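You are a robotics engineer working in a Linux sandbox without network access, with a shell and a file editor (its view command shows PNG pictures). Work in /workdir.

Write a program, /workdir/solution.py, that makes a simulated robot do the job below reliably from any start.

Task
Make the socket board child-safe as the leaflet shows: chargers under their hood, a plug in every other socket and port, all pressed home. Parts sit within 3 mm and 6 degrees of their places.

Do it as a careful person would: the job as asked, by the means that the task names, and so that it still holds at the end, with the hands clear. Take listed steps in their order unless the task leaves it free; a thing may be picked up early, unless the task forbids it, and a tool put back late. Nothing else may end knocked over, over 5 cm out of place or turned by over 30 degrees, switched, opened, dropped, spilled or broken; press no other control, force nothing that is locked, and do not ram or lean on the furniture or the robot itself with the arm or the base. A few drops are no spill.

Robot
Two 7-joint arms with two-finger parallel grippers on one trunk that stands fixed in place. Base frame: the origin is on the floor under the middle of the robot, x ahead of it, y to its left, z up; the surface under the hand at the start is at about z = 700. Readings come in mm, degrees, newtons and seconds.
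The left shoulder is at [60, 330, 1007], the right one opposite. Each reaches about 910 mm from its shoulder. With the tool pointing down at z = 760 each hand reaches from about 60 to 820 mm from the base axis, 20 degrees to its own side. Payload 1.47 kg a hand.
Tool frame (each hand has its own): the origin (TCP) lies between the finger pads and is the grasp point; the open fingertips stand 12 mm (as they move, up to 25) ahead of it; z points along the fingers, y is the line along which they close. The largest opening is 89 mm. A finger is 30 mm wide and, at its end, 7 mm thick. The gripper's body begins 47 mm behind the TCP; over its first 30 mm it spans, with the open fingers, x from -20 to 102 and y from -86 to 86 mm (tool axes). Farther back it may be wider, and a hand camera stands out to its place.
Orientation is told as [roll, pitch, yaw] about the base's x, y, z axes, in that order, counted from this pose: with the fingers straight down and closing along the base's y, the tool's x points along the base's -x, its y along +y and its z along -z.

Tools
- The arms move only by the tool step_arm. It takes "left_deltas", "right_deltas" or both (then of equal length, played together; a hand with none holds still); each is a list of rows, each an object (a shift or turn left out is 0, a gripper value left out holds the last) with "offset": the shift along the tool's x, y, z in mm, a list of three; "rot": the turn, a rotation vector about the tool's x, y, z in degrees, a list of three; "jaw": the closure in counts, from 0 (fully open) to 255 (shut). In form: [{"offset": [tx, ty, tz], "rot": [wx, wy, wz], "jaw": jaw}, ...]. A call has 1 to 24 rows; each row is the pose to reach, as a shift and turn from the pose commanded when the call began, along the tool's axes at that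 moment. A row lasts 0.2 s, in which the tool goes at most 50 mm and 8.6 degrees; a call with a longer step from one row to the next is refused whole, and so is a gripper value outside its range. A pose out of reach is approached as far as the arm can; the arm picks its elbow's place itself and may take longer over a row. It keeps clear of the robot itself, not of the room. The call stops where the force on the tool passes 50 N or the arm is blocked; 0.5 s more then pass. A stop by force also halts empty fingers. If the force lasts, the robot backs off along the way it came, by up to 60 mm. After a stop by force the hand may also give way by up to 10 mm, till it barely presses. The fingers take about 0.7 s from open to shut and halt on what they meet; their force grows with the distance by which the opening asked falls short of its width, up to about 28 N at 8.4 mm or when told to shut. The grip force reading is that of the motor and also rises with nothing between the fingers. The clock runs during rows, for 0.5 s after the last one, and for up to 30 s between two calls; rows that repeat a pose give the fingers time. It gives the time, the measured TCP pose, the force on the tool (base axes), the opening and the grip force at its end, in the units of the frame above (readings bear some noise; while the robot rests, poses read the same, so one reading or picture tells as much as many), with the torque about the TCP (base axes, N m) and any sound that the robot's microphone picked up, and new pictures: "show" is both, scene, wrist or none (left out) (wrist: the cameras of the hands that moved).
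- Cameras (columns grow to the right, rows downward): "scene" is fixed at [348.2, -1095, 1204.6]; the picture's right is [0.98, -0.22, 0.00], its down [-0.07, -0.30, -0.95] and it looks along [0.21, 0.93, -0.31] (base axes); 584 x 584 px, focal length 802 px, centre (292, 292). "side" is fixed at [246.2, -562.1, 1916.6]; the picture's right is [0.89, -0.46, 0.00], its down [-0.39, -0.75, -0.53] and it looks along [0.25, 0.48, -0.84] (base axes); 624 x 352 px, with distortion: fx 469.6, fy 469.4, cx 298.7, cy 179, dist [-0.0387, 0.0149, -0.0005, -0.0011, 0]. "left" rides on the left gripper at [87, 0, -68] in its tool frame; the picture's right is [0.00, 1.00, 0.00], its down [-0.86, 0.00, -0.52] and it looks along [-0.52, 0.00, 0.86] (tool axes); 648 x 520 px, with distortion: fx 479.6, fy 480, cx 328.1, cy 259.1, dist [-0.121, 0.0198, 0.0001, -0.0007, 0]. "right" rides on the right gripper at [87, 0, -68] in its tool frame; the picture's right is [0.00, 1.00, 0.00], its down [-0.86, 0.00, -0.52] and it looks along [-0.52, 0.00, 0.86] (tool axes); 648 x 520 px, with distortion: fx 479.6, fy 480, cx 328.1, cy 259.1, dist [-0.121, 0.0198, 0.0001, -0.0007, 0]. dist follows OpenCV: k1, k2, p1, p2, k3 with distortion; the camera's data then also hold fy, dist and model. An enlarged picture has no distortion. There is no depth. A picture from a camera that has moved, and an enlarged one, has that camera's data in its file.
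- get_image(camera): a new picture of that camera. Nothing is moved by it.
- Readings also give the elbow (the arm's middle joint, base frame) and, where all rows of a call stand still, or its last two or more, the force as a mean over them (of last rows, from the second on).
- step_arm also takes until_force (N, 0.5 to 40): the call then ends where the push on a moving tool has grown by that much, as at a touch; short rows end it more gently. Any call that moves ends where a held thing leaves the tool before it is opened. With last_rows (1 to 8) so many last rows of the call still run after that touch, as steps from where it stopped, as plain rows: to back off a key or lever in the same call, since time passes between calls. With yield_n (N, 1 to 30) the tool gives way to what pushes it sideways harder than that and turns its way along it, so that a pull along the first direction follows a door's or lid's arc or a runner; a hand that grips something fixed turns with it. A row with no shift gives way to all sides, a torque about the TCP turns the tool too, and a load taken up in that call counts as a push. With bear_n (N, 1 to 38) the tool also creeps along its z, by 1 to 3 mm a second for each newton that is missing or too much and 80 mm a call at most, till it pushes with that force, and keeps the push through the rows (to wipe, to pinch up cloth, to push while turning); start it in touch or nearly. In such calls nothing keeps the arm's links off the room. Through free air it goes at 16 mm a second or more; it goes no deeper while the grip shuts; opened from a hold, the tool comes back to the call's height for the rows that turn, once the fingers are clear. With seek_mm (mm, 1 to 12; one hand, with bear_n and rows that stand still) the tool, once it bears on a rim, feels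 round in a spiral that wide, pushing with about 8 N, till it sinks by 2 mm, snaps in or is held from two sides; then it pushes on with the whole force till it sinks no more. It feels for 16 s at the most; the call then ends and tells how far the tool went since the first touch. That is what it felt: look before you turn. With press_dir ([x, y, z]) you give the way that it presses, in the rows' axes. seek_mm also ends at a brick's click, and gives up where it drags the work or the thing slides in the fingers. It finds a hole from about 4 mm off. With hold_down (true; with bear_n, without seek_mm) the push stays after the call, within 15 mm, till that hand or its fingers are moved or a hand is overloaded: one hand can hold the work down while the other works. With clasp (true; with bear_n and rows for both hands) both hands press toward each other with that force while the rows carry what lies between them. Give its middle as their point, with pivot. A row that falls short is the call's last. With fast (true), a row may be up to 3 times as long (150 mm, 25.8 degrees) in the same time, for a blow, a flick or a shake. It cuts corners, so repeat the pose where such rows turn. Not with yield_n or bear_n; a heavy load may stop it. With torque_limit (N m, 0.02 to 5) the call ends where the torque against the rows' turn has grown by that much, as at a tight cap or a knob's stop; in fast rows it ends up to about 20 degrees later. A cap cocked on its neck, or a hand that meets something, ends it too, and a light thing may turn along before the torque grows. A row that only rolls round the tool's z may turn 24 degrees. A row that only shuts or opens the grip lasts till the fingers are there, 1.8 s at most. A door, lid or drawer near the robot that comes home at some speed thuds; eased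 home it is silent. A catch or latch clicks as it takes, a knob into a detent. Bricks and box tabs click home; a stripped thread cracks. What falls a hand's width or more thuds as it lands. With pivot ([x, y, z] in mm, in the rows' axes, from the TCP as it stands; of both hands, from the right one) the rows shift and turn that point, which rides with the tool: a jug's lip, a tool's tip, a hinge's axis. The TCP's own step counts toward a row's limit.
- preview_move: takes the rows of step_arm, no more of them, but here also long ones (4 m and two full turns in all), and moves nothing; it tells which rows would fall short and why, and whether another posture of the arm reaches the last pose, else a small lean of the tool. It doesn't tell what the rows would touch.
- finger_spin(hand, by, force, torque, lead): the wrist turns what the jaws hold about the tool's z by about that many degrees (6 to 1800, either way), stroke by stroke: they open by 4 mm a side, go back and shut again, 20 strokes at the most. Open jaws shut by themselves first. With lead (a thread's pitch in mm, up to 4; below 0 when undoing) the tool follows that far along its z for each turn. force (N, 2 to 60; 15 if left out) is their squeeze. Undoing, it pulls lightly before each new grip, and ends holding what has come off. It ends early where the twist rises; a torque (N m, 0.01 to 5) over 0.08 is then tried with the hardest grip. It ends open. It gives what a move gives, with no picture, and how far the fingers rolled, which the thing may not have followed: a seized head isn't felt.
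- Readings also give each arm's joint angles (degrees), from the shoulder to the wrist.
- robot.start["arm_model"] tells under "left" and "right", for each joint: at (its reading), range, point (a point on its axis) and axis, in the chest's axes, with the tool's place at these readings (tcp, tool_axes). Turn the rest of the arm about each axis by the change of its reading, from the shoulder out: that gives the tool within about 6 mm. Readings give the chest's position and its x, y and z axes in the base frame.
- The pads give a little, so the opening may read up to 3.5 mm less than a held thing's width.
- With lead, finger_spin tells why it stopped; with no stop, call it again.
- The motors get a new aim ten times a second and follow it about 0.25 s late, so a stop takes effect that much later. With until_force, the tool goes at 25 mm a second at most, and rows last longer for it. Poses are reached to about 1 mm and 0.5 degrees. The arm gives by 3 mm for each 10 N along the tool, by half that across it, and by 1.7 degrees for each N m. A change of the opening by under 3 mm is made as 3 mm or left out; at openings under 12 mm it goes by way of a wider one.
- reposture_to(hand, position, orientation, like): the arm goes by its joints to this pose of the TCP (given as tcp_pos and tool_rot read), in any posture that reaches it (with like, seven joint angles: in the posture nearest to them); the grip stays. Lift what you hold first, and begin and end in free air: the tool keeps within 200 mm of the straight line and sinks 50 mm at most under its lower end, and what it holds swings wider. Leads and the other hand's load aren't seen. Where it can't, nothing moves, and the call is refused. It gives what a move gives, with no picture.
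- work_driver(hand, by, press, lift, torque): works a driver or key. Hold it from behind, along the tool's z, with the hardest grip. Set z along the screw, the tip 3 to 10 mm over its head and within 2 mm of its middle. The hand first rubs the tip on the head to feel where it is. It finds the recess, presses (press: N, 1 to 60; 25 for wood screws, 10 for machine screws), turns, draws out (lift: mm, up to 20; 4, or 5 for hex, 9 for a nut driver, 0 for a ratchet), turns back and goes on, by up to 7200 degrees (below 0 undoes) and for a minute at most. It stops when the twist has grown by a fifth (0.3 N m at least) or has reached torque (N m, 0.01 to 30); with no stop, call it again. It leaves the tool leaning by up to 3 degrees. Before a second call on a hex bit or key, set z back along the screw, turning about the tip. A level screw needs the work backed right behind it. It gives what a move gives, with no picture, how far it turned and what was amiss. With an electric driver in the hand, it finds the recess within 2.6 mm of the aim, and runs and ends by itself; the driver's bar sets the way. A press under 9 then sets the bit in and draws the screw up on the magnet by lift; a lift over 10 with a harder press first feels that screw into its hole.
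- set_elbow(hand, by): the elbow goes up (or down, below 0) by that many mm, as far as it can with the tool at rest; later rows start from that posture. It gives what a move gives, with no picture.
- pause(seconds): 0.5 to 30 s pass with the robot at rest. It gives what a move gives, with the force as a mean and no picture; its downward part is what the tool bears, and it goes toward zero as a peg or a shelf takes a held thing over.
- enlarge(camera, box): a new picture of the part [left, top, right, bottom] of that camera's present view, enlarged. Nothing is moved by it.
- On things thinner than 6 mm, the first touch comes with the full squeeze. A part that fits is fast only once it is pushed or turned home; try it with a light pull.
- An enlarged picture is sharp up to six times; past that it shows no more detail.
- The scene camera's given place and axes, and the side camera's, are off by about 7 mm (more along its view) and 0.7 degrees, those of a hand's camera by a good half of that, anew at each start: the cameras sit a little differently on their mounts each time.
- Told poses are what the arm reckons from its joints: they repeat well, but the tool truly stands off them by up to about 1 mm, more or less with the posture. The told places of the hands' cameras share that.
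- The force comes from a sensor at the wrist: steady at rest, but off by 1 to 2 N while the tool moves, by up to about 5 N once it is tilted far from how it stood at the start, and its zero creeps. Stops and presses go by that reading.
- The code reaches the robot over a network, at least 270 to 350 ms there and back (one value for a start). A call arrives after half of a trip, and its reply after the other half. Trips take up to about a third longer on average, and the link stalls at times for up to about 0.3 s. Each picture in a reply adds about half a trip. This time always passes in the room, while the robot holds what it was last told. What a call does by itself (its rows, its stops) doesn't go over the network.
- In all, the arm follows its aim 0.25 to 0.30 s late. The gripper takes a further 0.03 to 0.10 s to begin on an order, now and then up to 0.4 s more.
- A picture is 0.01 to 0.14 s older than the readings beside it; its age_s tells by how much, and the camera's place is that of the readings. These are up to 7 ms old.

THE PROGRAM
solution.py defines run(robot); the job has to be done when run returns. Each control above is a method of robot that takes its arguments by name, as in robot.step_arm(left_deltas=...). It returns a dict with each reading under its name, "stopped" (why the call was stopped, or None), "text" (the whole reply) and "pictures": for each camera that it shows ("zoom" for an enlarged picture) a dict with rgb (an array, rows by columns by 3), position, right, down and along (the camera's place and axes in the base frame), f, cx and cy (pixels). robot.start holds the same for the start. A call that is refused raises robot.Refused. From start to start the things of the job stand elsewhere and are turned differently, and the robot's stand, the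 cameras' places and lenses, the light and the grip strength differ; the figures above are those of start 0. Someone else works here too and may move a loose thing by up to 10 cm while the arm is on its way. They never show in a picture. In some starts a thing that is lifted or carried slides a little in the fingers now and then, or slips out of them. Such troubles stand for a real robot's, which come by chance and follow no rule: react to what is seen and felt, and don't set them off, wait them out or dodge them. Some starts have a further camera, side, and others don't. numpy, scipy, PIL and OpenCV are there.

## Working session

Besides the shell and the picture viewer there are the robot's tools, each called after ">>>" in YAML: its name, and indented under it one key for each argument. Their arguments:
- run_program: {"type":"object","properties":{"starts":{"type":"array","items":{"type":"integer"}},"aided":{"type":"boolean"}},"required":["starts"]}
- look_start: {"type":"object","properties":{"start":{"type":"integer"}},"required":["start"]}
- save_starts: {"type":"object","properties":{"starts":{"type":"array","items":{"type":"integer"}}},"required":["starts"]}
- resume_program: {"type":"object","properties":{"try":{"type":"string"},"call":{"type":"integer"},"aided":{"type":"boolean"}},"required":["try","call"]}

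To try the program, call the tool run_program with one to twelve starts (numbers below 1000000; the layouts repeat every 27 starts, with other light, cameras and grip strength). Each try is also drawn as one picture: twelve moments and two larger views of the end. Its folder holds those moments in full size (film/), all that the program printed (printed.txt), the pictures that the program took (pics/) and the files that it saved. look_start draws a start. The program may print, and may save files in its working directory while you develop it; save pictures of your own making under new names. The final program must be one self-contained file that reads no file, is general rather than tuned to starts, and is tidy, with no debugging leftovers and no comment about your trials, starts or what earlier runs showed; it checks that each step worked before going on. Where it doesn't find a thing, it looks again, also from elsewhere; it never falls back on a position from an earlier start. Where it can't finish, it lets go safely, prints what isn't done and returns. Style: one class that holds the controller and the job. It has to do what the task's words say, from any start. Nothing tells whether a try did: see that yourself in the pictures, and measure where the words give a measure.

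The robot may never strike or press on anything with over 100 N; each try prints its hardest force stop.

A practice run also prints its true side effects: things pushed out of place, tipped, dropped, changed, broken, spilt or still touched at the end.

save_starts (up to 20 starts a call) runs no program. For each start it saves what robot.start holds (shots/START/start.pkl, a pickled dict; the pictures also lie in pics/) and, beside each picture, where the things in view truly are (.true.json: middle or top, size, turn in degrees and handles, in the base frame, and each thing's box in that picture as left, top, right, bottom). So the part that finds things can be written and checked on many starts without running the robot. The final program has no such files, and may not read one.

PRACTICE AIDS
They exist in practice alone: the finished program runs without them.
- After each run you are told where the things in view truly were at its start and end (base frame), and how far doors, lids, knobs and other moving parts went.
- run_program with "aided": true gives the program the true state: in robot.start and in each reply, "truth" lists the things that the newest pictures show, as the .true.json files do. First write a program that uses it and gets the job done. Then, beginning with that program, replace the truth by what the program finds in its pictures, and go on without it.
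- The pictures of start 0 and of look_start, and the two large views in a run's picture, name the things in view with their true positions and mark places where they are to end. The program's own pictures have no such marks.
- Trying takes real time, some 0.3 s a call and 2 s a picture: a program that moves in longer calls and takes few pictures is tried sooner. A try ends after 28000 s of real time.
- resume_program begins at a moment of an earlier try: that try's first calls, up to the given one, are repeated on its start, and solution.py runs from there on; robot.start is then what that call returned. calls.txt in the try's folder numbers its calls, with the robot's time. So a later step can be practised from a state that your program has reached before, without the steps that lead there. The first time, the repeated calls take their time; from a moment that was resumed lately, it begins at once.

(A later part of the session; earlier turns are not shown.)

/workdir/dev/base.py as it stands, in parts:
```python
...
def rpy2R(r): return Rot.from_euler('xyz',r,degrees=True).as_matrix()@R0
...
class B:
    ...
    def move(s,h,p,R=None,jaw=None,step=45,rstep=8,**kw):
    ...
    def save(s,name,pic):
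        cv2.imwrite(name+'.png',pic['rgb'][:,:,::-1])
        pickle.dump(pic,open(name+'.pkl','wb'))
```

View /workdir/dev/m1.png

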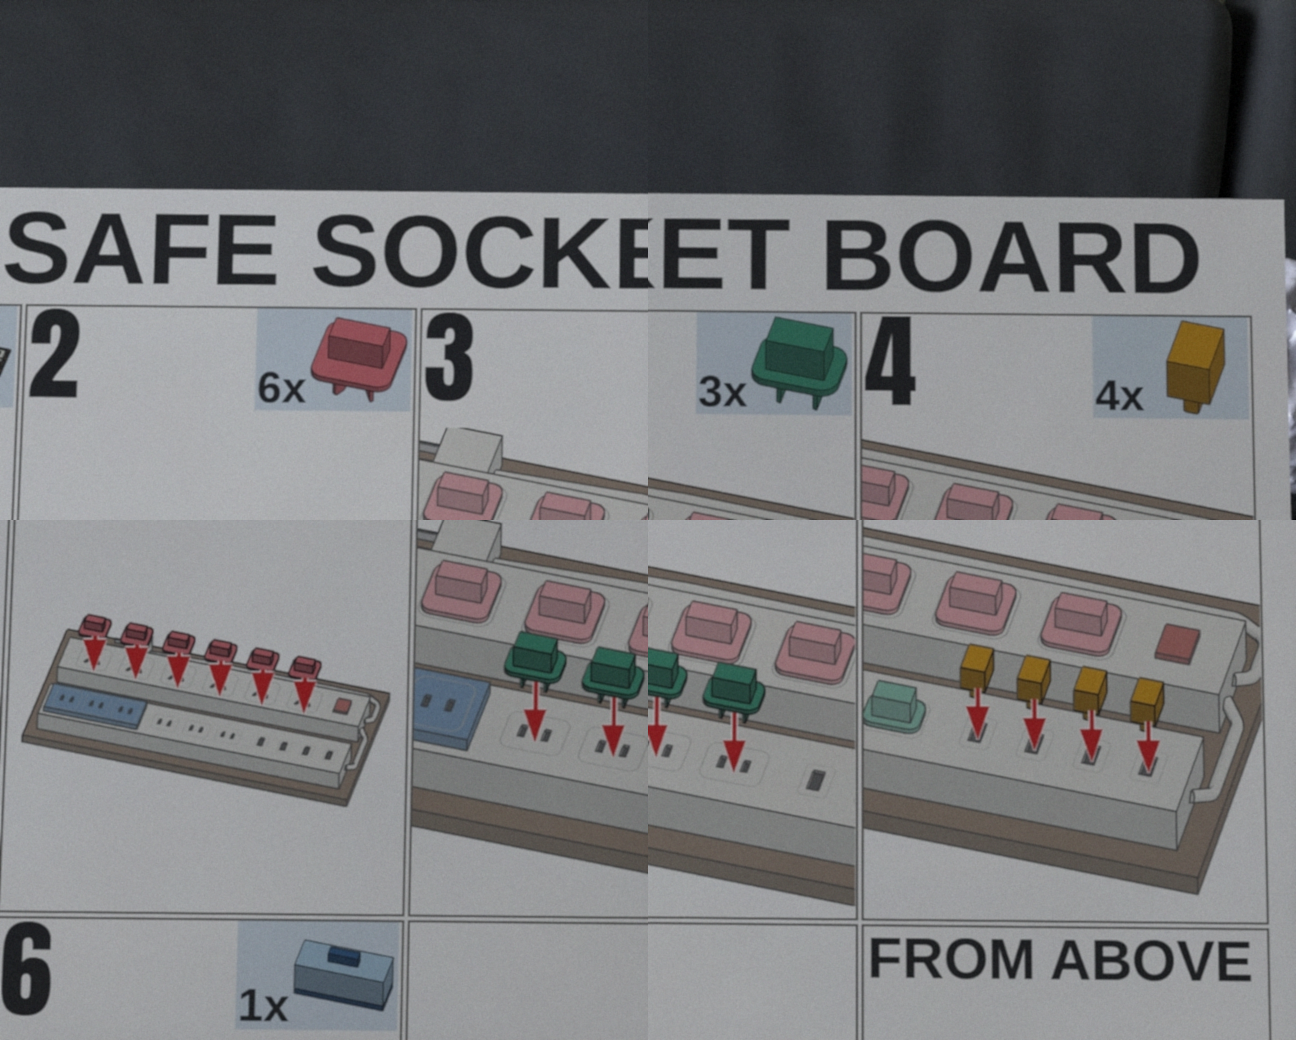

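View /workdir/dev/m2.png

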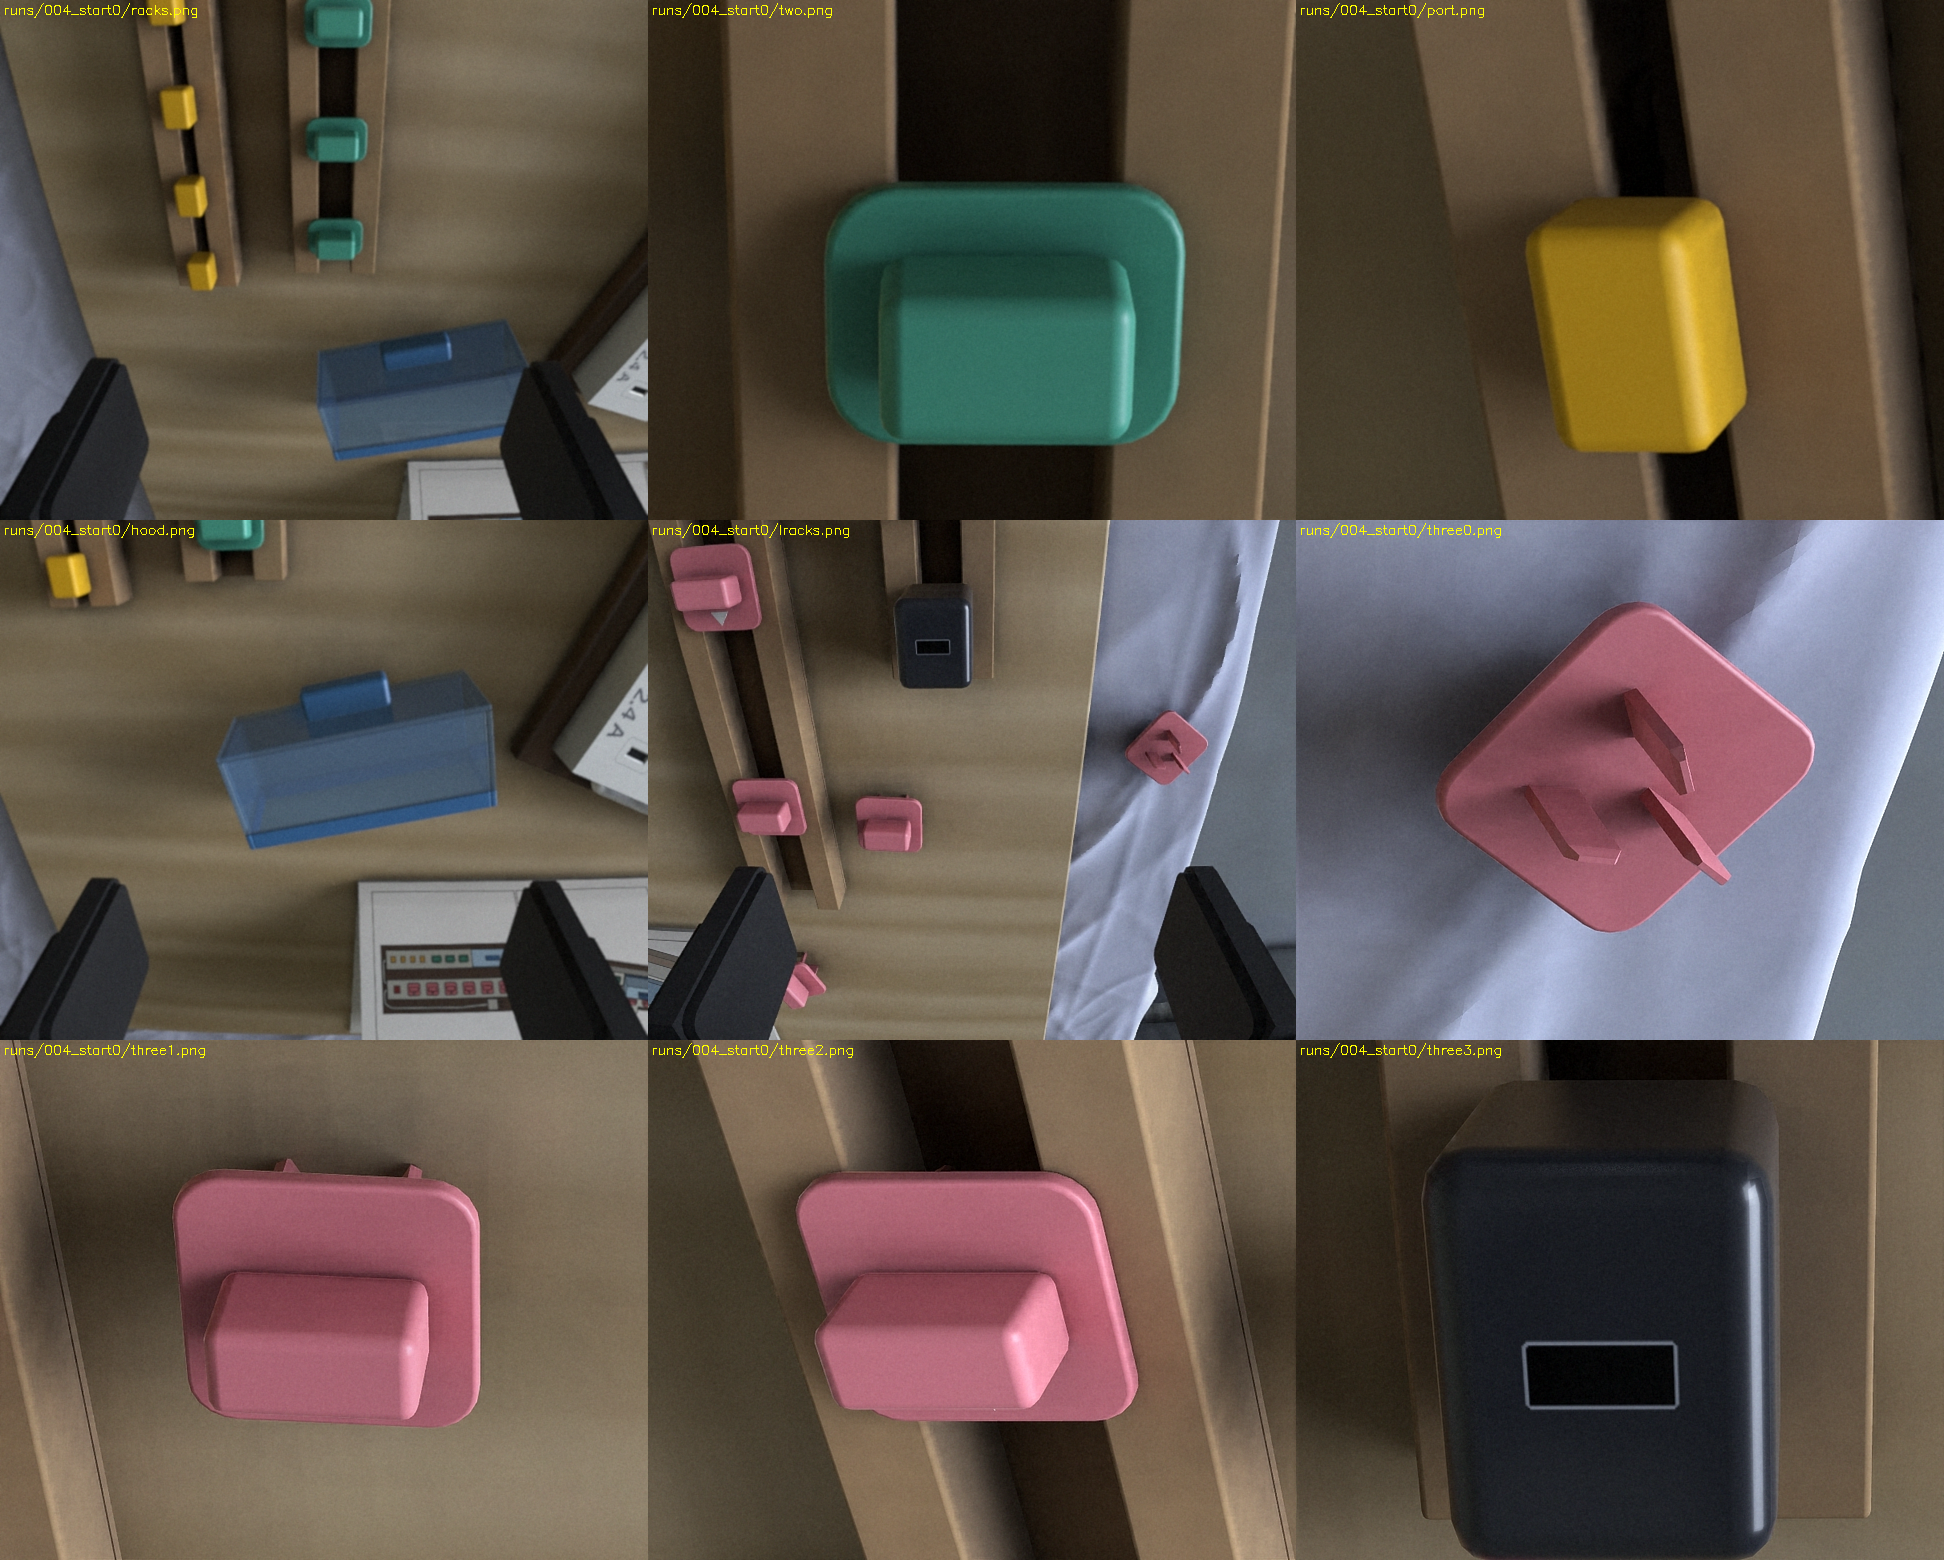

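View /workdir/runs/004_start0/film.png

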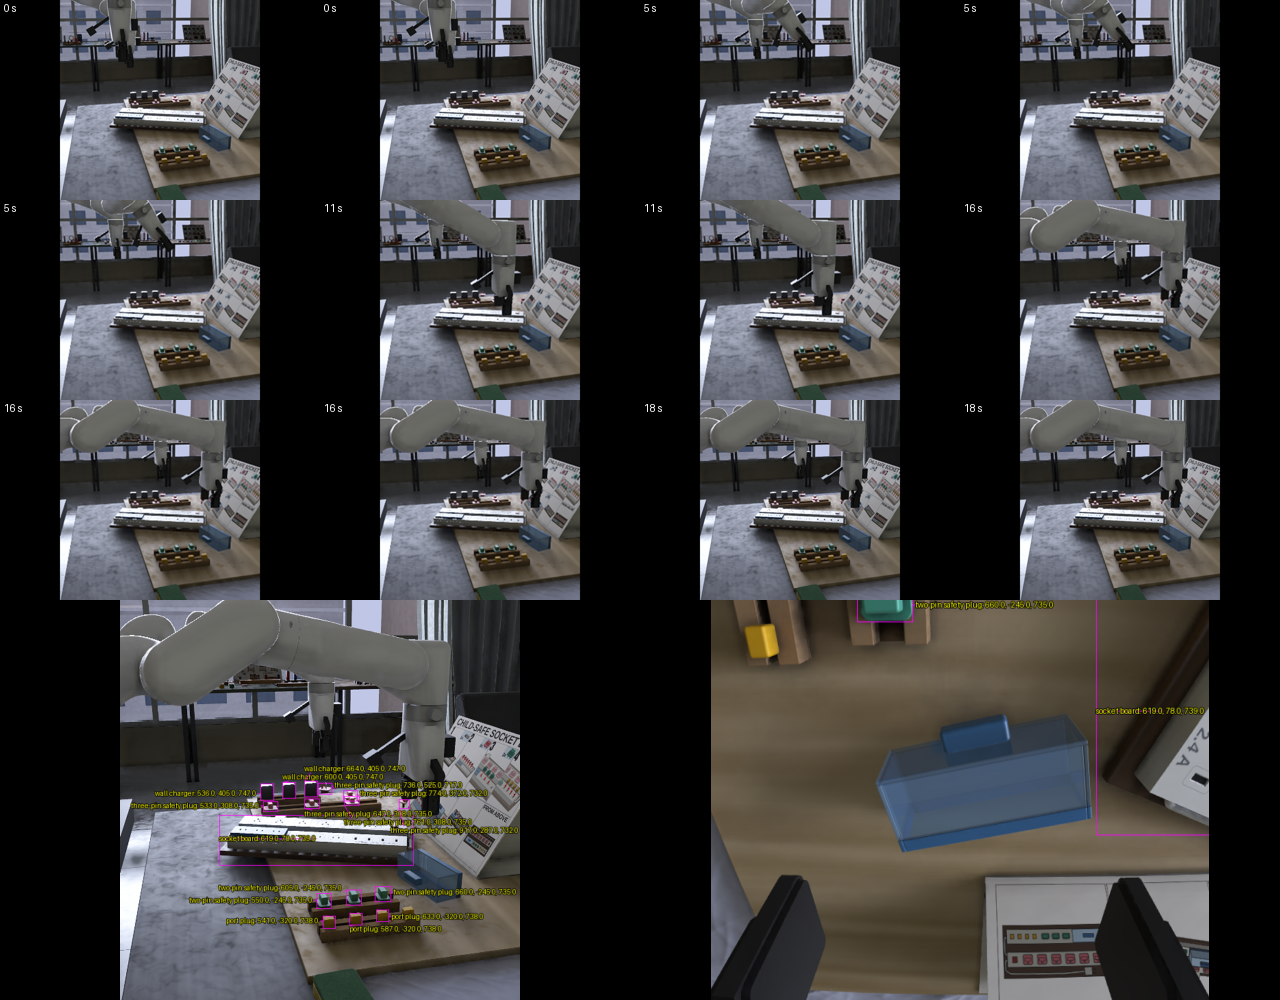

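```bash
cd /workdir; ls -la --time-style=full-iso runs/004_start0 runs/004_start0/pics | awk '{print $7,$9}' | head -50 | tr '\n' ' '; free -g; python3 - <<'E'
import pickle,numpy as np
for s in range(0,28):
    d=pickle.load(open(f'shots/{s}/start.pkl','rb'))
    m=d['arm_model']
    print(s,d['left_tcp_pos'],d['left_tool_rot'],d['right_tcp_pos'],d['right_tool_rot'],np.round(d['right_joint angles']).astype(int),d['chest position'],m['left']['point'][0], round(d['pictures']['left']['f']),d['pictures']['left']['dist'][:2],d['pictures']['left']['rgb'].shape[:2], list(d['pictures']) if len(d['pictures'])!=4 else '')
E
```

```text
    16:55:39.837583240 . 16:55:18.629584192 .. 00:00:00.000000000 calls.txt 16:55:39.825583241 film 00:00:00.000000000 film.png 16:55:30.320301421 hood.pkl 16:55:30.317583668 hood.png 16:55:22.321584027 leaf.pkl 16:55:22.317584027 leaf.png 16:55:23.047471112 leafz0.pkl 16:55:23.045583994 leafz0.png 16:55:23.695126965 leafz1.pkl 16:55:23.693583965 leafz1.png 16:55:24.405583933 leafz2.pkl 16:55:24.401583933 leafz2.png 16:55:25.036475638 leafz3.pkl 16:55:25.033583905 leafz3.png 16:55:25.713583874 leafz4.pkl 16:55:25.709583874 leafz4.png 16:55:32.605583565 lracks.pkl 16:55:32.601583565 lracks.png 16:55:35.456062565 pics 16:55:28.965715484 port.pkl 16:55:28.961583728 port.png 16:55:35.509583434 printed.txt 16:55:27.526693579 racks.pkl 16:55:27.521583793 racks.png 16:55:18.641093189 solution.py 16:55:33.377583530 three0.pkl 16:55:33.373583530 three0.png 16:55:34.068169310 three1.pkl 16:55:34.065583499 three1.png 16:55:34.781583467 three2.pkl 16:55:34.777583467 three2.png 16:55:35.509583434 three3.pkl 16:55:35.505583435 three3.png 16:55:28.301583758 two.pkl 16:55:28.297583758 two.png       16:55:35.456062565 . 16:55:39.837583240 .. 00:00:00.000000000 000_left.json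 00:00:00.000000000 000_left.png 00:00:00.000000000 000_right.json 00:00:00.000000000 000_right.png 00:00:00.000000000 000_scene.json                total        used        free      shared  buff/cache   available
Mem:               3           0           3           0           0           3
Swap:              0           0           0
0 [493.6, 190.9, 980.1] [0.0, 0.0, 0.0] [428.7, -173.6, 1070.1] [0.0, -0.1, 0.1] [  84  -26  -49  115  -19   83 -140] [-0.0, -0.2, 1007.1] [60.0, 330.0, 0.0] 480 [-0.121   0.0198] (520, 648) 
1 [439.3, 145.5, 1033.3] [0.0, 0.0, 0.0] [414.1, -207.3, 1071.9] [-0.1, -0.1, 0.0] [  80  -32  -46  119  -23   86 -139] [-0.1, 0.0, 1007.1] [60.0, 330.0, 0.0] 480 [-0.121   0.0198] (520, 648) 
2 [452.7, 354.6, 1024.8] [0.0, 0.0, 0.0] [450.5, -105.9, 1049.4] [0.0, 0.0, 0.0] [  29   -6    1  110    0   76 -150] [0.0, 0.0, 1006.9] [60.0, 330.0, 0.0] 480 [-0.121   0.0198] (520, 648) 
3 [489.0, 214.7, 992.0] [0.0, -0.1, 0.0] [452.0, -665.9, 993.3] [0.0, 0.0, 0.0] [-37   8  -4 103   0  69 139] [-0.0, -0.1, 1007.1] [60.0, 330.0, 0.0] 480 [-0.121   0.0198] (520, 648) 
4 [418.5, 197.3, 1035.7] [0.0, 0.0, 0.0] [598.6, -269.7, 995.4] [0.1, -0.1, -0.1] [ -54   41   84   94  -41   83 -147] [0.0, 0.2, 1007.0] [60.0, 330.0, 0.0] 480 [-0.121   0.0198] (520, 648) 
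5 [617.3, 236.2, 984.3] [0.0, -0.1, -0.2] [430.9, -168.6, 1018.7] [0.0, 0.0, 0.0] [  83  -24  -50  122  -19   74 -140] [0.2, -0.1, 1006.9] [60.0, 330.0, 0.0] 480 [-0.121   0.0198] (520, 648) 
6 [433.5, 161.3, 1066.3] [0.0, 0.0, 0.0] [417.5, -199.7, 1038.8] [0.0, 0.0, -0.1] [  81  -32  -48  123  -24   80 -138] [-0.0, -0.1, 1007.0] [60.0, 330.0, 0.0] 480 [-0.121   0.0198] (520, 648) 
7 [385.8, 255.5, 1076.2] [0.0, 0.0, 0.0] [447.6, -116.5, 1039.2] [0.0, 0.0, 0.0] [  37   -7   -8  113   -1   74 -150] [0.1, -0.1, 1006.9] [60.0, 330.0, 0.0] 480 [-0.121   0.0198] (520, 648) 
8 [442.1, 140.0, 1000.1] [-0.1, 0.0, 0.1] [412.1, -210.7, 1046.7] [0.0, 0.0, -0.1] [  79  -34  -47  123  -24   82 -138] [-0.2, -0.0, 1007.0] [60.0, 330.0, 0.0] 480 [-0.121   0.0198] (520, 648) 
9 [458.0, 284.3, 1063.9] [0.0, 0.0, 0.0] [446.1, -123.0, 1059.5] [0.0, 0.0, 0.0] [  43   -8  -14  110   -2   78 -150] [-0.0, 0.0, 1006.9] [60.0, 330.0, 0.0] 480 [-0.121   0.0198] (520, 648) 
10 [462.7, 653.4, 978.9] [0.0, 0.0, 0.0] [551.9, -247.8, 970.5] [0.0, 0.0, 0.1] [ -63   30   86  108  -32   72 -148] [0.1, 0.1, 1006.9] [60.0, 330.0, 0.0] 480 [-0.121   0.0198] (520, 648) 
11 [414.4, 206.8, 1048.8] [0.2, -0.1, -0.2] [436.5, -156.0, 1053.3] [0.0, -0.1, -0.2] [  86  -22  -51  115  -18   79 -140] [-0.1, 0.1, 1007.0] [60.0, 330.0, 0.0] 480 [-0.121   0.0198] (520, 648) 
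12 [429.1, 173.4, 1049.2] [0.0, 0.0, 0.0] [323.2, -632.1, 1015.3] [0.0, 0.0, 0.0] [-20 -17 -26 124  -8  71 138] [-0.1, -0.0, 1006.9] [60.0, 330.0, 0.0] 480 [-0.121   0.0198] (520, 648) 
13 [446.4, 122.1, 1034.2] [0.0, 0.0, 0.0] [430.9, -280.1, 1024.2] [0.0, 0.0, 0.0] [  87  -49  -57  125  -39   88 -136] [0.1, 0.0, 1007.0] [60.0, 330.0, 0.0] 480 [-0.121   0.0198] (520, 648) 
14 [471.6, 641.6, 1002.7] [0.0, 0.0, 0.0] [422.0, -190.2, 1051.2] [0.0, -0.1, -0.1] [  82  -30  -48  120  -22   81 -139] [0.0, -0.0, 1007.0] [60.0, 330.0, 0.0] 480 [-0.121   0.0198] (520, 648) 
15 [561.7, 147.6, 968.9] [0.0, 0.0, 0.0] [575.6, -326.6, 1005.1] [0.0, 0.0, -0.1] [ 112  -43  -88   99  -43   85 -150] [-0.1, 0.1, 1007.0] [60.0, 330.0, 0.0] 480 [-0.121   0.0198] (520, 648) 
16 [458.5, 273.5, 987.0] [0.0, 0.0, 0.0] [530.6, -164.1, 971.3] [0.0, 0.0, 0.0] [ -53   41   92  107  -42   78 -131] [-0.0, 0.1, 1007.0] [60.0, 330.0, 0.0] 480 [-0.121   0.0198] (520, 648) 
17 [427.8, 176.2, 1053.9] [0.0, 0.0, 0.0] [500.4, -285.5, 1014.1] [0.0, 0.0, 0.0] [  74  -16  -62  116  -14   72 -162] [-0.1, 0.0, 1007.1] [60.0, 330.0, 0.0] 480 [-0.121   0.0198] (520, 648) 
18 [484.6, 190.0, 977.1] [0.0, 0.0, 0.0] [484.1, -253.1, 1004.2] [0.0, 0.1, -0.1] [  90  -29  -68  119  -28   75 -147] [0.1, 0.1, 1007.0] [60.0, 330.0, 0.0] 480 [-0.121   0.0198] (520, 648) 
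19 [432.9, 163.1, 1073.5] [0.0, 0.0, -0.1] [512.7, -196.4, 970.6] [0.0, -0.1, -0.1] [ -68   20   92  115  -21   67 -147] [-0.1, 0.0, 1006.9] [60.0, 330.0, 0.0] 480 [-0.121   0.0198] (520, 648) 
20 [417.3, 200.8, 1068.0] [0.0, 0.0, 0.0] [444.9, -127.8, 1054.5] [-0.1, 0.0, 0.0] [  47   -9  -18  112   -3   77 -150] [-0.1, -0.2, 1007.1] [60.0, 330.0, 0.0] 480 [-0.121   0.0198] (520, 648) 
21 [377.3, 574.5, 1064.6] [0.0, 0.0, 0.0] [573.5, -308.9, 967.5] [0.0, -0.1, -0.1] [ 114  -44  -90  104  -45   80 -147] [-0.0, 0.1, 1007.1] [60.0, 330.0, 0.0] 480 [-0.121   0.0198] (520, 648) 
22 [450.2, 104.1, 1009.7] [0.0, 0.0, 0.0] [594.9, -258.5, 979.8] [0.0, 0.0, 0.0] [ -54   41   83   96  -42   81 -145] [0.1, -0.1, 1007.0] [60.0, 330.0, 0.0] 480 [-0.121   0.0198] (520, 648) 
23 [424.5, 184.5, 1022.5] [0.0, 0.0, 0.0] [477.5, -195.0, 992.6] [0.0, 0.0, -0.1] [ 108  -39  -72  118  -38   79 -132] [0.1, 0.0, 1006.8] [60.0, 330.0, 0.0] 480 [-0.121   0.0198] (520, 648) 
24 [446.8, 226.0, 1034.4] [0.0, 0.0, 0.0] [411.9, -211.0, 1049.7] [0.0, 0.0, -0.1] [  79  -34  -46  123  -24   83 -138] [0.1, 0.1, 1006.8] [60.0, 330.0, 0.0] 480 [-0.121   0.0198] (520, 648) 
25 [496.2, 309.4, 974.7] [0.0, 0.0, 0.0] [491.0, -118.4, 1006.1] [0.0, -0.1, -0.1] [  22    1    4  110    0   70 -154] [-0.2, -0.2, 1007.0] [60.0, 330.0, 0.0] 480 [-0.121   0.0198] (520, 648) 
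26 [442.5, 135.5, 1015.7] [0.0, 0.0, 0.0] [493.7, -342.3, 991.0] [0.0, 0.0, 0.0] [  80  -30  -70  120  -29   73 -158] [-0.1, 0.3, 1007.0] [60.0, 330.0, 0.0] 480 [-0.121   0.0198] (520, 648) 
27 [561.4, 221.8, 980.4] [-0.1, 0.0, 0.0] [432.1, -166.0, 1063.8] [0.0, -0.1, 0.0] [  85  -24  -50  115  -19   82 -140] [-0.1, -0.0, 1007.0] [60.0, 330.0, 0.0] 480 [-0.121   0.0198] (520, 648) 
```

```bash
cd /workdir; python3 - <<'E'
import pickle,numpy as np,cv2,sys
sys.path.insert(0,'dev')
def proj(pic,P):
    P=np.atleast_2d(P)-pic['position']
    z=P@pic['along']
    x=P@pic['right']/z;y=P@pic['down']/z
    r2=x*x+y*y
    if 'dist' in pic:
        k1,k2=pic['dist'][:2]; d=1+k1*r2+k2*r2*r2; x=x*d;y=y*d
    uv=np.c_[pic['f']*x+pic['cx'],pic.get('fy',pic['f'])*y+pic['cy']]
    uv[(z<1)|(r2>1.2)]=-100
    return uv
X,Y=np.meshgrid(np.arange(1100,250,-3.),np.arange(700,-650,-3.),indexing='ij')
P=np.c_[X.ravel(),Y.ravel(),np.full(X.size,730.)]
ims=[]
for s in range(27):
    d=pickle.load(open(f'shots/{s}/start.pkl','rb'))
    out=None
    for c in ('scene','right','left'):
        p=d['pictures'][c]
        uv=proj(p,P).reshape(*X.shape,2).astype(np.float32)
        im=cv2.remap(p['rgb'],uv[...,0],uv[...,1],1)
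        if out is None: out=im
        else:
            ok=(im.sum(2)>0)&((uv[...,1]<345)|(abs(uv[...,0]-328)<170))
            out[ok]=im[ok]
    out=np.ascontiguousarray((255*(out/255.)**0.75).astype(np.uint8)[:,:,::-1]);cv2.putText(out,str(s),(5,20),0,.7,(0,255,255),2)
    ims.append(out)
ims.append(ims[0]*0)
cv2.imwrite('dev/m1.png',np.vstack([np.hstack(ims[i:i+4]) for i in range(0,28,4)]))

from scipy.spatial.transform import Rotation as Rot
for s in (0,3):
  d=pickle.load(open(f'shots/{s}/start.pkl','rb'))
  for h in ('left','right'):
    m=d['arm_model'][h]
    pts=np.array(m['point']);ax=np.array(m['axis']);tcp=np.array(m['tcp']);T=np.array(m['tool_axes']).T
    for j in range(6,-1,-1):
        R=Rot.from_rotvec(-ax[j]/np.linalg.norm(ax[j])*m['at'][j],degrees=True).as_matrix()
        o=pts[j].copy()
        pts[j+1:]=(pts[j+1:]-o)@R.T+o; ax[j+1:]=ax[j+1:]@R.T; tcp=R@(tcp-o)+o; T=R@T
    np.set_printoptions(suppress=True,precision=3,linewidth=200)
    print(h,pts.round(1).tolist(),ax.round(3).tolist(),tcp,T.round(3).tolist())
E
```

```text
left [[60.0, 330.0, 0.0], [60.0, 330.0, 0.0], [59.9, 330.0, 293.1], [112.5, 330.0, 293.0], [35.1, 330.0, 635.5], [35.1, 330.0, 635.5], [-40.9, 330.0, 732.6]] [[0.0, 0.0, -1.0], [-0.0, 1.0, 0.0], [0.0, -0.0, -1.0], [-0.0, 1.0, 0.0], [0.0, 0.0, -1.0], [0.0, 1.0, 0.0], [0.0, 0.0, -1.0]] [-40.919 330.022 882.361] [[-1.0, -0.0, -0.0], [0.0, -1.0, -0.0], [-0.0, -0.0, 1.0]]
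right [[60.0, -330.0, 0.0], [60.0, -330.0, 0.0], [60.0, -330.0, 293.0], [112.5, -330.0, 293.0], [35.0, -330.0, 635.4], [35.0, -330.0, 635.4], [-41.0, -329.9, 732.3]] [[0.0, 0.0, 1.0], [-0.0, 1.0, 0.0], [0.0, 0.0, 1.0], [-0.0, 1.0, 0.0], [-0.0, -0.0, 1.0], [0.0, 1.0, 0.0], [-0.0, -0.0, 1.0]] [ -40.924 -329.908  882.15 ] [[-1.0, 0.0, -0.0], [-0.0, -1.0, -0.0], [-0.0, -0.0, 1.0]]
left [[60.0, 330.0, 0.0], [60.0, 330.0, 0.0], [59.9, 330.0, 293.0], [112.5, 330.0, 293.0], [35.0, 330.0, 635.6], [35.0, 330.0, 635.6], [-40.9, 330.0, 732.6]] [[0.0, 0.0, -1.0], [0.0, 1.0, 0.0], [0.0, 0.0, -1.0], [0.0, 1.0, -0.0], [-0.0, -0.0, -1.0], [0.0, 1.0, 0.0], [0.0, -0.0, -1.0]] [-40.944 330.008 882.356] [[-1.0, 0.0, -0.0], [-0.0, -1.0, 0.0], [-0.0, 0.0, 1.0]]
right [[60.0, -330.0, 0.0], [60.0, -330.0, 0.0], [60.0, -329.9, 293.0], [112.5, -330.0, 293.0], [35.1, -330.0, 635.5], [35.1, -330.0, 635.5], [-41.0, -330.0, 732.5]] [[0.0, 0.0, 1.0], [-0.0, 1.0, 0.0], [0.0, 0.0, 1.0], [-0.0, 1.0, -0.0], [0.0, 0.0, 1.0], [-0.0, 1.0, -0.0], [0.0, 0.0, 1.0]] [ -40.893 -330.066  882.303] [[-1.0, 0.0, 0.0], [-0.0, -1.0, 0.0], [0.0, 0.0, 1.0]]
```

View /workdir/dev/m1.png

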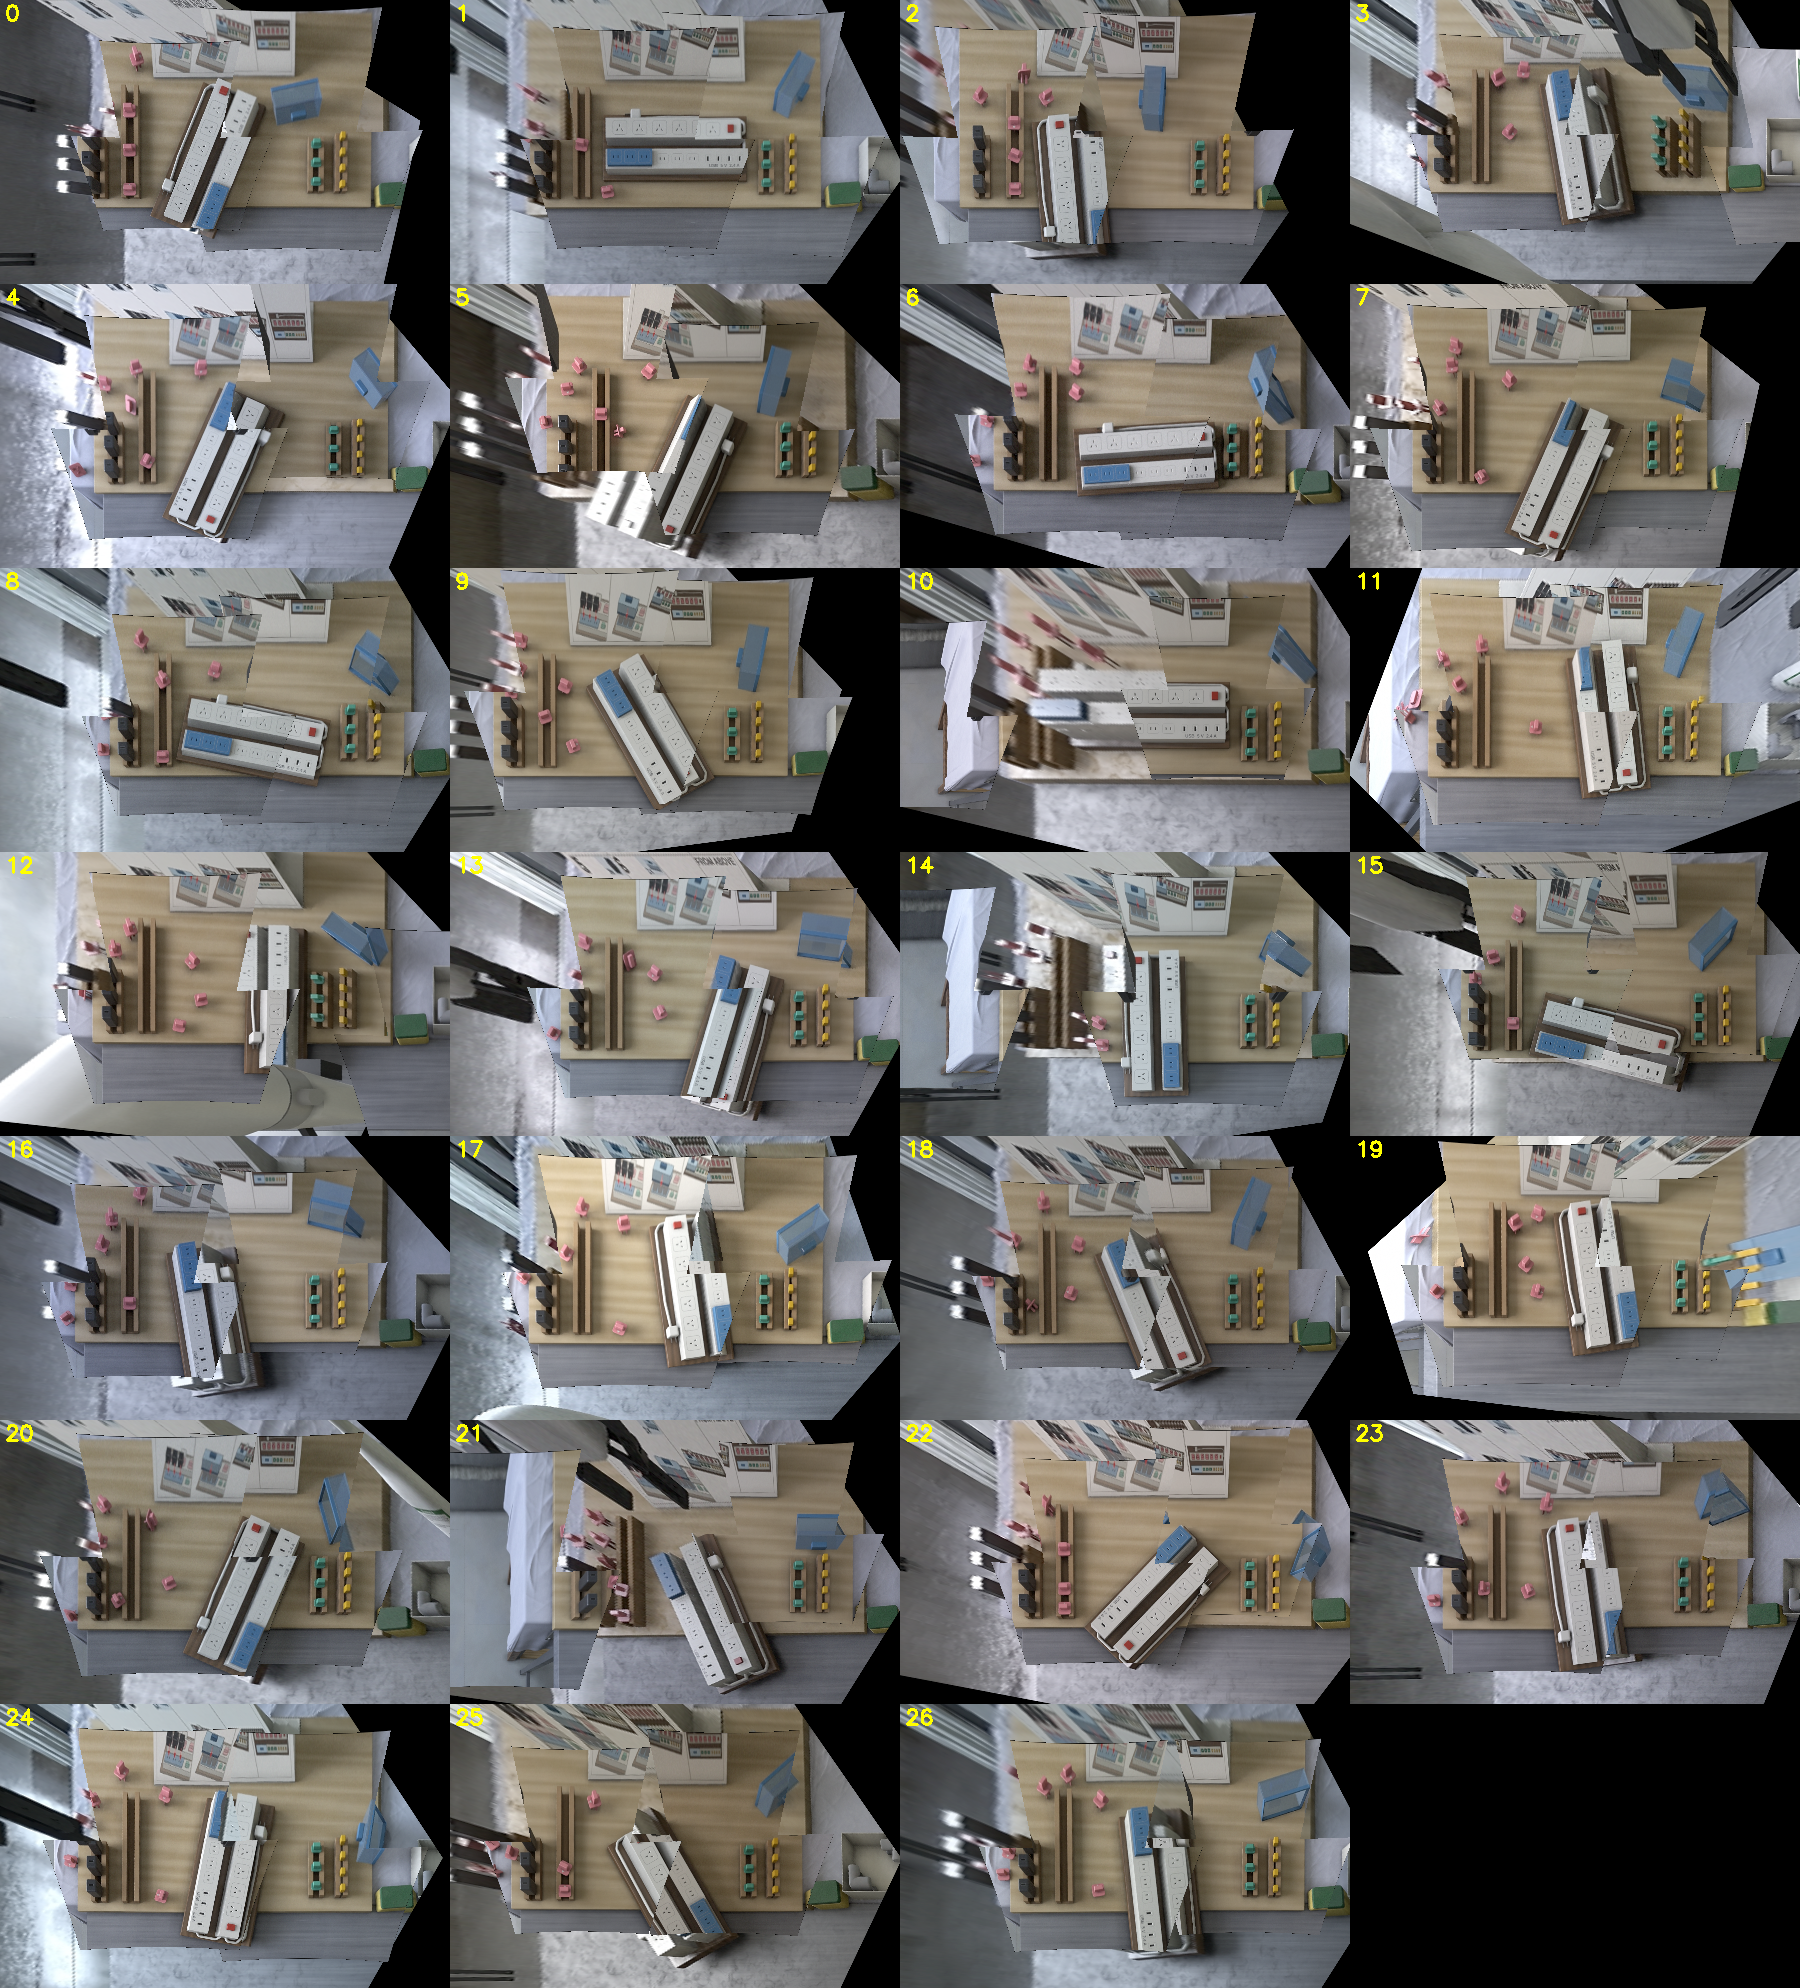

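```bash
cd /workdir; cat >> dev/base.py <<'E'
def proj(pic,P):
    P=np.atleast_2d(P)-pic['position']
    x=P@pic['right']/(P@pic['along']);y=P@pic['down']/(P@pic['along'])
    if 'dist' in pic:
        k1,k2=pic['dist'][:2]; r2=x*x+y*y; d=1+k1*r2+k2*r2*r2; x=x*d;y=y*d
    return np.c_[pic['f']*x+pic['cx'],pic.get('fy',pic['f'])*y+pic['cy']]
def zoomat(b,h,pic,P,name,half=54):
    u,v=proj(pic,P)[0]
    H,W=pic['rgb'].shape[:2]
    hv=half*H/W
    u=np.clip(u,half,W-half);v=np.clip(v,hv,H-hv)
    z=b.r.enlarge(camera=h,box=[int(u-half),int(v-hv),int(u+half),int(v+hv)])
    p=z['pictures']['zoom']; p['reading']={k:v for k,v in b.last.items() if k not in('pictures','truth')}
    b.save(name,p)
E
cat dev/base.py > solution.py; cat >> solution.py <<'E'
def run(robot):
    b=B(robot)
    sc=robot.start['pictures']['scene']
    b.move('left',[400,400,1050],rpy2R([0,0,0]))
    P=np.array([520,-300,930.])
    v=P+[0,0,60]-sc['position']; v/=np.linalg.norm(v)
    z=np.array([0,0,-1.]); z-=v*(z@v); z/=np.linalg.norm(z)
    R=np.c_[np.cross(v,z),v,z]
    b.move('right',P,R)
    print(b.last['text'])
    zoomat(b,'scene',sc,P-R[:,2]*120,'g_side',190)
    zoomat(b,'scene',sc,P-R[:,2]*30+R[:,0]*40,'g_side2',100)
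    R2=R@Rot.from_euler('z',90,degrees=True).as_matrix()
    b.move('right',P,R2)
    print(b.last['text'])
    zoomat(b,'scene',sc,P-R[:,2]*120,'g_front',190)
    for j in (0,64,128,192,255):
        b.last=robot.step_arm(right_deltas=[{'jaw':j}],show='wrist')
        b.save('fing%d'%j,b.last['pictures']['right'])
        print(j,b.last['right_finger_gap'],b.last['right_grasp_force'],b.last['time_s'])
        zoomat(b,'scene',sc,P-R[:,2]*30,'g_front%d'%j,100)
    print(robot.preview_move(right_deltas=[{'offset':[0,0,50]},{'offset':[0,600,50]}]))
    print(robot.preview_move(right_deltas=[{'rot':[0,0,90]},{'rot':[0,0,179]},{'rot':[0,0,300]}]))
E
```

```text
(no output)
```

>>> run_program:
  starts: [0]

```text
start 0: the program ran to its end; ended at 20 s after 18 calls; force stops 0; side effects: none; picture: runs/005_start0/film.png
truly, at the start (base frame, mm): socket board middle [619.0, 78.0, 739.0], turned -22.0 degrees; wall charger middle [536.0, 405.0, 747.0], turned -90.0 degrees; wall charger middle [600.0, 405.0, 747.0], turned -90.0 degrees; wall charger middle [664.0, 405.0, 747.0], turned -90.0 degrees; three-pin safety plug middle [533.0, 308.0, 735.0], turned -90.0 degrees; three-pin safety plug middle [736.0, 525.0, 717.0], turned 144.0 degrees; three-pin safety plug middle [647.0, 308.0, 735.0], turned -90.0 degrees; three-pin safety plug middle [774.0, 372.0, 732.0], turned -93.0 degrees; three-pin safety plug middle [761.0, 308.0, 735.0], turned -90.0 degrees; three-pin safety plug middle [917.0, 287.0, 732.0], turned -160.0 degrees; two-pin safety plug middle [550.0, -245.0, 735.0], turned -90.0 degrees; two-pin safety plug middle [605.0, -245.0, 735.0], turned -90.0 degrees; two-pin safety plug middle [660.0, -245.0, 735.0], turned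 -90.0 degrees; port plug middle [541.0, -320.0, 738.0], turned -90.0 degrees; port plug middle [587.0, -320.0, 738.0], turned -90.0 degrees; port plug middle [633.0, -320.0, 738.0], turned -90.0 degrees
truly, at the end (base frame, mm): socket board middle [619.0, 78.0, 739.0], turned -22.0 degrees; wall charger middle [536.0, 405.0, 747.0], turned -90.0 degrees; wall charger middle [600.0, 405.0, 747.0], turned -90.0 degrees; wall charger middle [664.0, 405.0, 747.0], turned -90.0 degrees; three-pin safety plug middle [533.0, 308.0, 735.0], turned -90.0 degrees; three-pin safety plug middle [736.0, 525.0, 717.0], turned 144.0 degrees; three-pin safety plug middle [647.0, 308.0, 735.0], turned -90.0 degrees; three-pin safety plug middle [774.0, 372.0, 732.0], turned -93.0 degrees; three-pin safety plug middle [761.0, 308.0, 735.0], turned -90.0 degrees; three-pin safety plug middle [917.0, 287.0, 732.0], turned -160.0 degrees; two-pin safety plug middle [550.0, -245.0, 735.0], turned -90.0 degrees; two-pin safety plug middle [605.0, -245.0, 735.0], turned -90.0 degrees; two-pin safety plug middle [660.0, -245.0, 735.0], turned -90.0 degrees; port plug middle [541.0, -320.0, 738.0], turned -90.0 degrees; port plug middle [587.0, -320.0, 738.0], turned -90.0 degrees; port plug middle [633.0, -320.0, 738.0], turned -90.0 degrees
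time_s: 4.1
left_tcp_pos: [399.6, 400.3, 1049.6]
left_tool_rot: [0.0, 0.0, 0.0]
left_wrist_force: [-0.7, 0.1, 0.1]
left_ft_torque: [-0.03, -0.11, -0.01]
left_finger_gap: 88.8
left_grasp_force: 0.0
left_joint angles: [30.0, -31.8, -32.2, 127.5, -16.5, 80.5, -175.4]
left_elbow: [-27.1, 412.8, 1279.0]
right_tcp_pos: [520.4, -300.2, 930.2]
right_tool_rot: [-14.9, 0.1, -12.3]
right_wrist_force: [0.0, 1.4, 0.1]
right_ft_torque: [-0.22, 0.0, 0.02]
right_finger_gap: 88.8
right_grasp_force: 0.0
right_joint angles: [76.3, 12.7, -70.1, 117.7, -2.4, 62.9, -160.3]
right_elbow: [126.9, -262.0, 1289.0]
right joints allow a turn about the tool's z of: [360.0, -20.0]
chest position: [-0.0, -0.2, 1007.1]
chest axes: [[1.0, 0.0, 0.0], [0.0, 1.0, 0.0], [0.0, 0.0, 1.0]]
time_s: 8.6
left_tcp_pos: [399.7, 400.0, 1049.6]
left_tool_rot: [0.0, 0.0, 0.0]
left_wrist_force: [-0.3, 0.0, -0.1]
left_ft_torque: [-0.01, -0.07, -0.01]
left_finger_gap: 88.8
left_grasp_force: 0.1
left_joint angles: [30.0, -31.8, -32.2, 127.5, -16.5, 80.5, -175.4]
left_elbow: [-27.0, 411.8, 1279.0]
right_tcp_pos: [520.1, -300.0, 930.0]
right_tool_rot: [0.0, -14.9, -102.3]
right_wrist_force: [-0.4, 1.1, 0.0]
right_ft_torque: [-0.19, -0.05, 0.03]
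right_finger_gap: 88.8
right_grasp_force: 0.1
right_joint angles: [86.6, 31.8, -86.7, 117.2, 18.9, 65.4, -86.7]
right_elbow: [122.2, -177.1, 1254.9]
right joints allow a turn about the tool's z of: [290.0, -110.0]
chest position: [0.1, -0.2, 1007.1]
chest axes: [[1.0, 0.0, -0.0001], [0.0, 1.0, 0.0], [0.0001, 0.0, 1.0]]
0 88.8 0.0 10.2
64 66.9 0.0 12.1
128 44.1 0.0 14.1
192 21.9 0.0 16.0
255 0.0 22.5 18.1
{'stopped': None, 'text': 'right hand would fall short: row 2 (row 2: the arm is stretched; short by 352.0 mm and 0.0 degrees; no clear posture reaches the last pose from here)', 'right hand would fall short': 'row 2 (row 2: the arm is stretched; short by 352.0 mm and 0.0 degrees; no clear posture reaches the last pose from here)', 'pictures': {}}
{'stopped': None, 'text': 'every row is in reach', 'every row is in reach': '', 'pictures': {}}
```

```bash
cd /workdir; cat > dev/grid.py <<'E'
import sys,pickle,cv2,numpy as np
sys.path.insert(0,'dev')
from base import *
def grid(f,ax,lo,hi,zl,zh,s):
    p=pickle.load(open(f,'rb')); r=p['reading']
    P=np.array(r['right_tcp_pos']);R=rpy2R(r['right_tool_rot'])
    A,Z=np.meshgrid(np.arange(lo,hi,1/s),np.arange(zl,zh,1/s))
    Q=P+A.reshape(-1,1)*R[:,ax]+Z.reshape(-1,1)*R[:,2]
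    uv=proj(p,Q).reshape(*A.shape,2).astype(np.float32)
    im=cv2.remap(p['rgb'][:,:,::-1].copy(),uv[...,0],uv[...,1],cv2.INTER_CUBIC)
    im=(255*(im/255.)**.55).astype(np.uint8)
    o=im.copy()
    for a in range(-200,200,20):
        cv2.line(o,(int((a-lo)*s),0),(int((a-lo)*s),9999),(0,0,255) if a==0 else (0,255,255),1);cv2.putText(im,str(a),(int((a-lo)*s),10),0,.35,(0,255,0))
    for a in range(-400,200,20):
        cv2.line(o,(0,int((a-zl)*s)),(9999,int((a-zl)*s)),(0,0,255) if a==0 else (0,255,255),1);cv2.putText(im,str(a),(0,int((a-zl)*s)),0,.35,(0,255,0))
    return cv2.addWeighted(im,.8,o,.2,0)
R='runs/005_start0/'
cv2.imwrite('dev/m1.png',np.hstack([grid(R+'g_side.pkl',0,-100,150,-300,50,2.6),grid(R+'g_front.pkl',1,-120,120,-300,50,2.6)]))
cv2.imwrite('dev/m2.png',np.vstack([np.hstack([grid(R+'g_front%d.pkl'%j,1,-95,95,-110,40,3.5) for j in js]) for js in((0,128),(192,255))]))
E
python3 dev/grid.py
```

```text
(no output)
```

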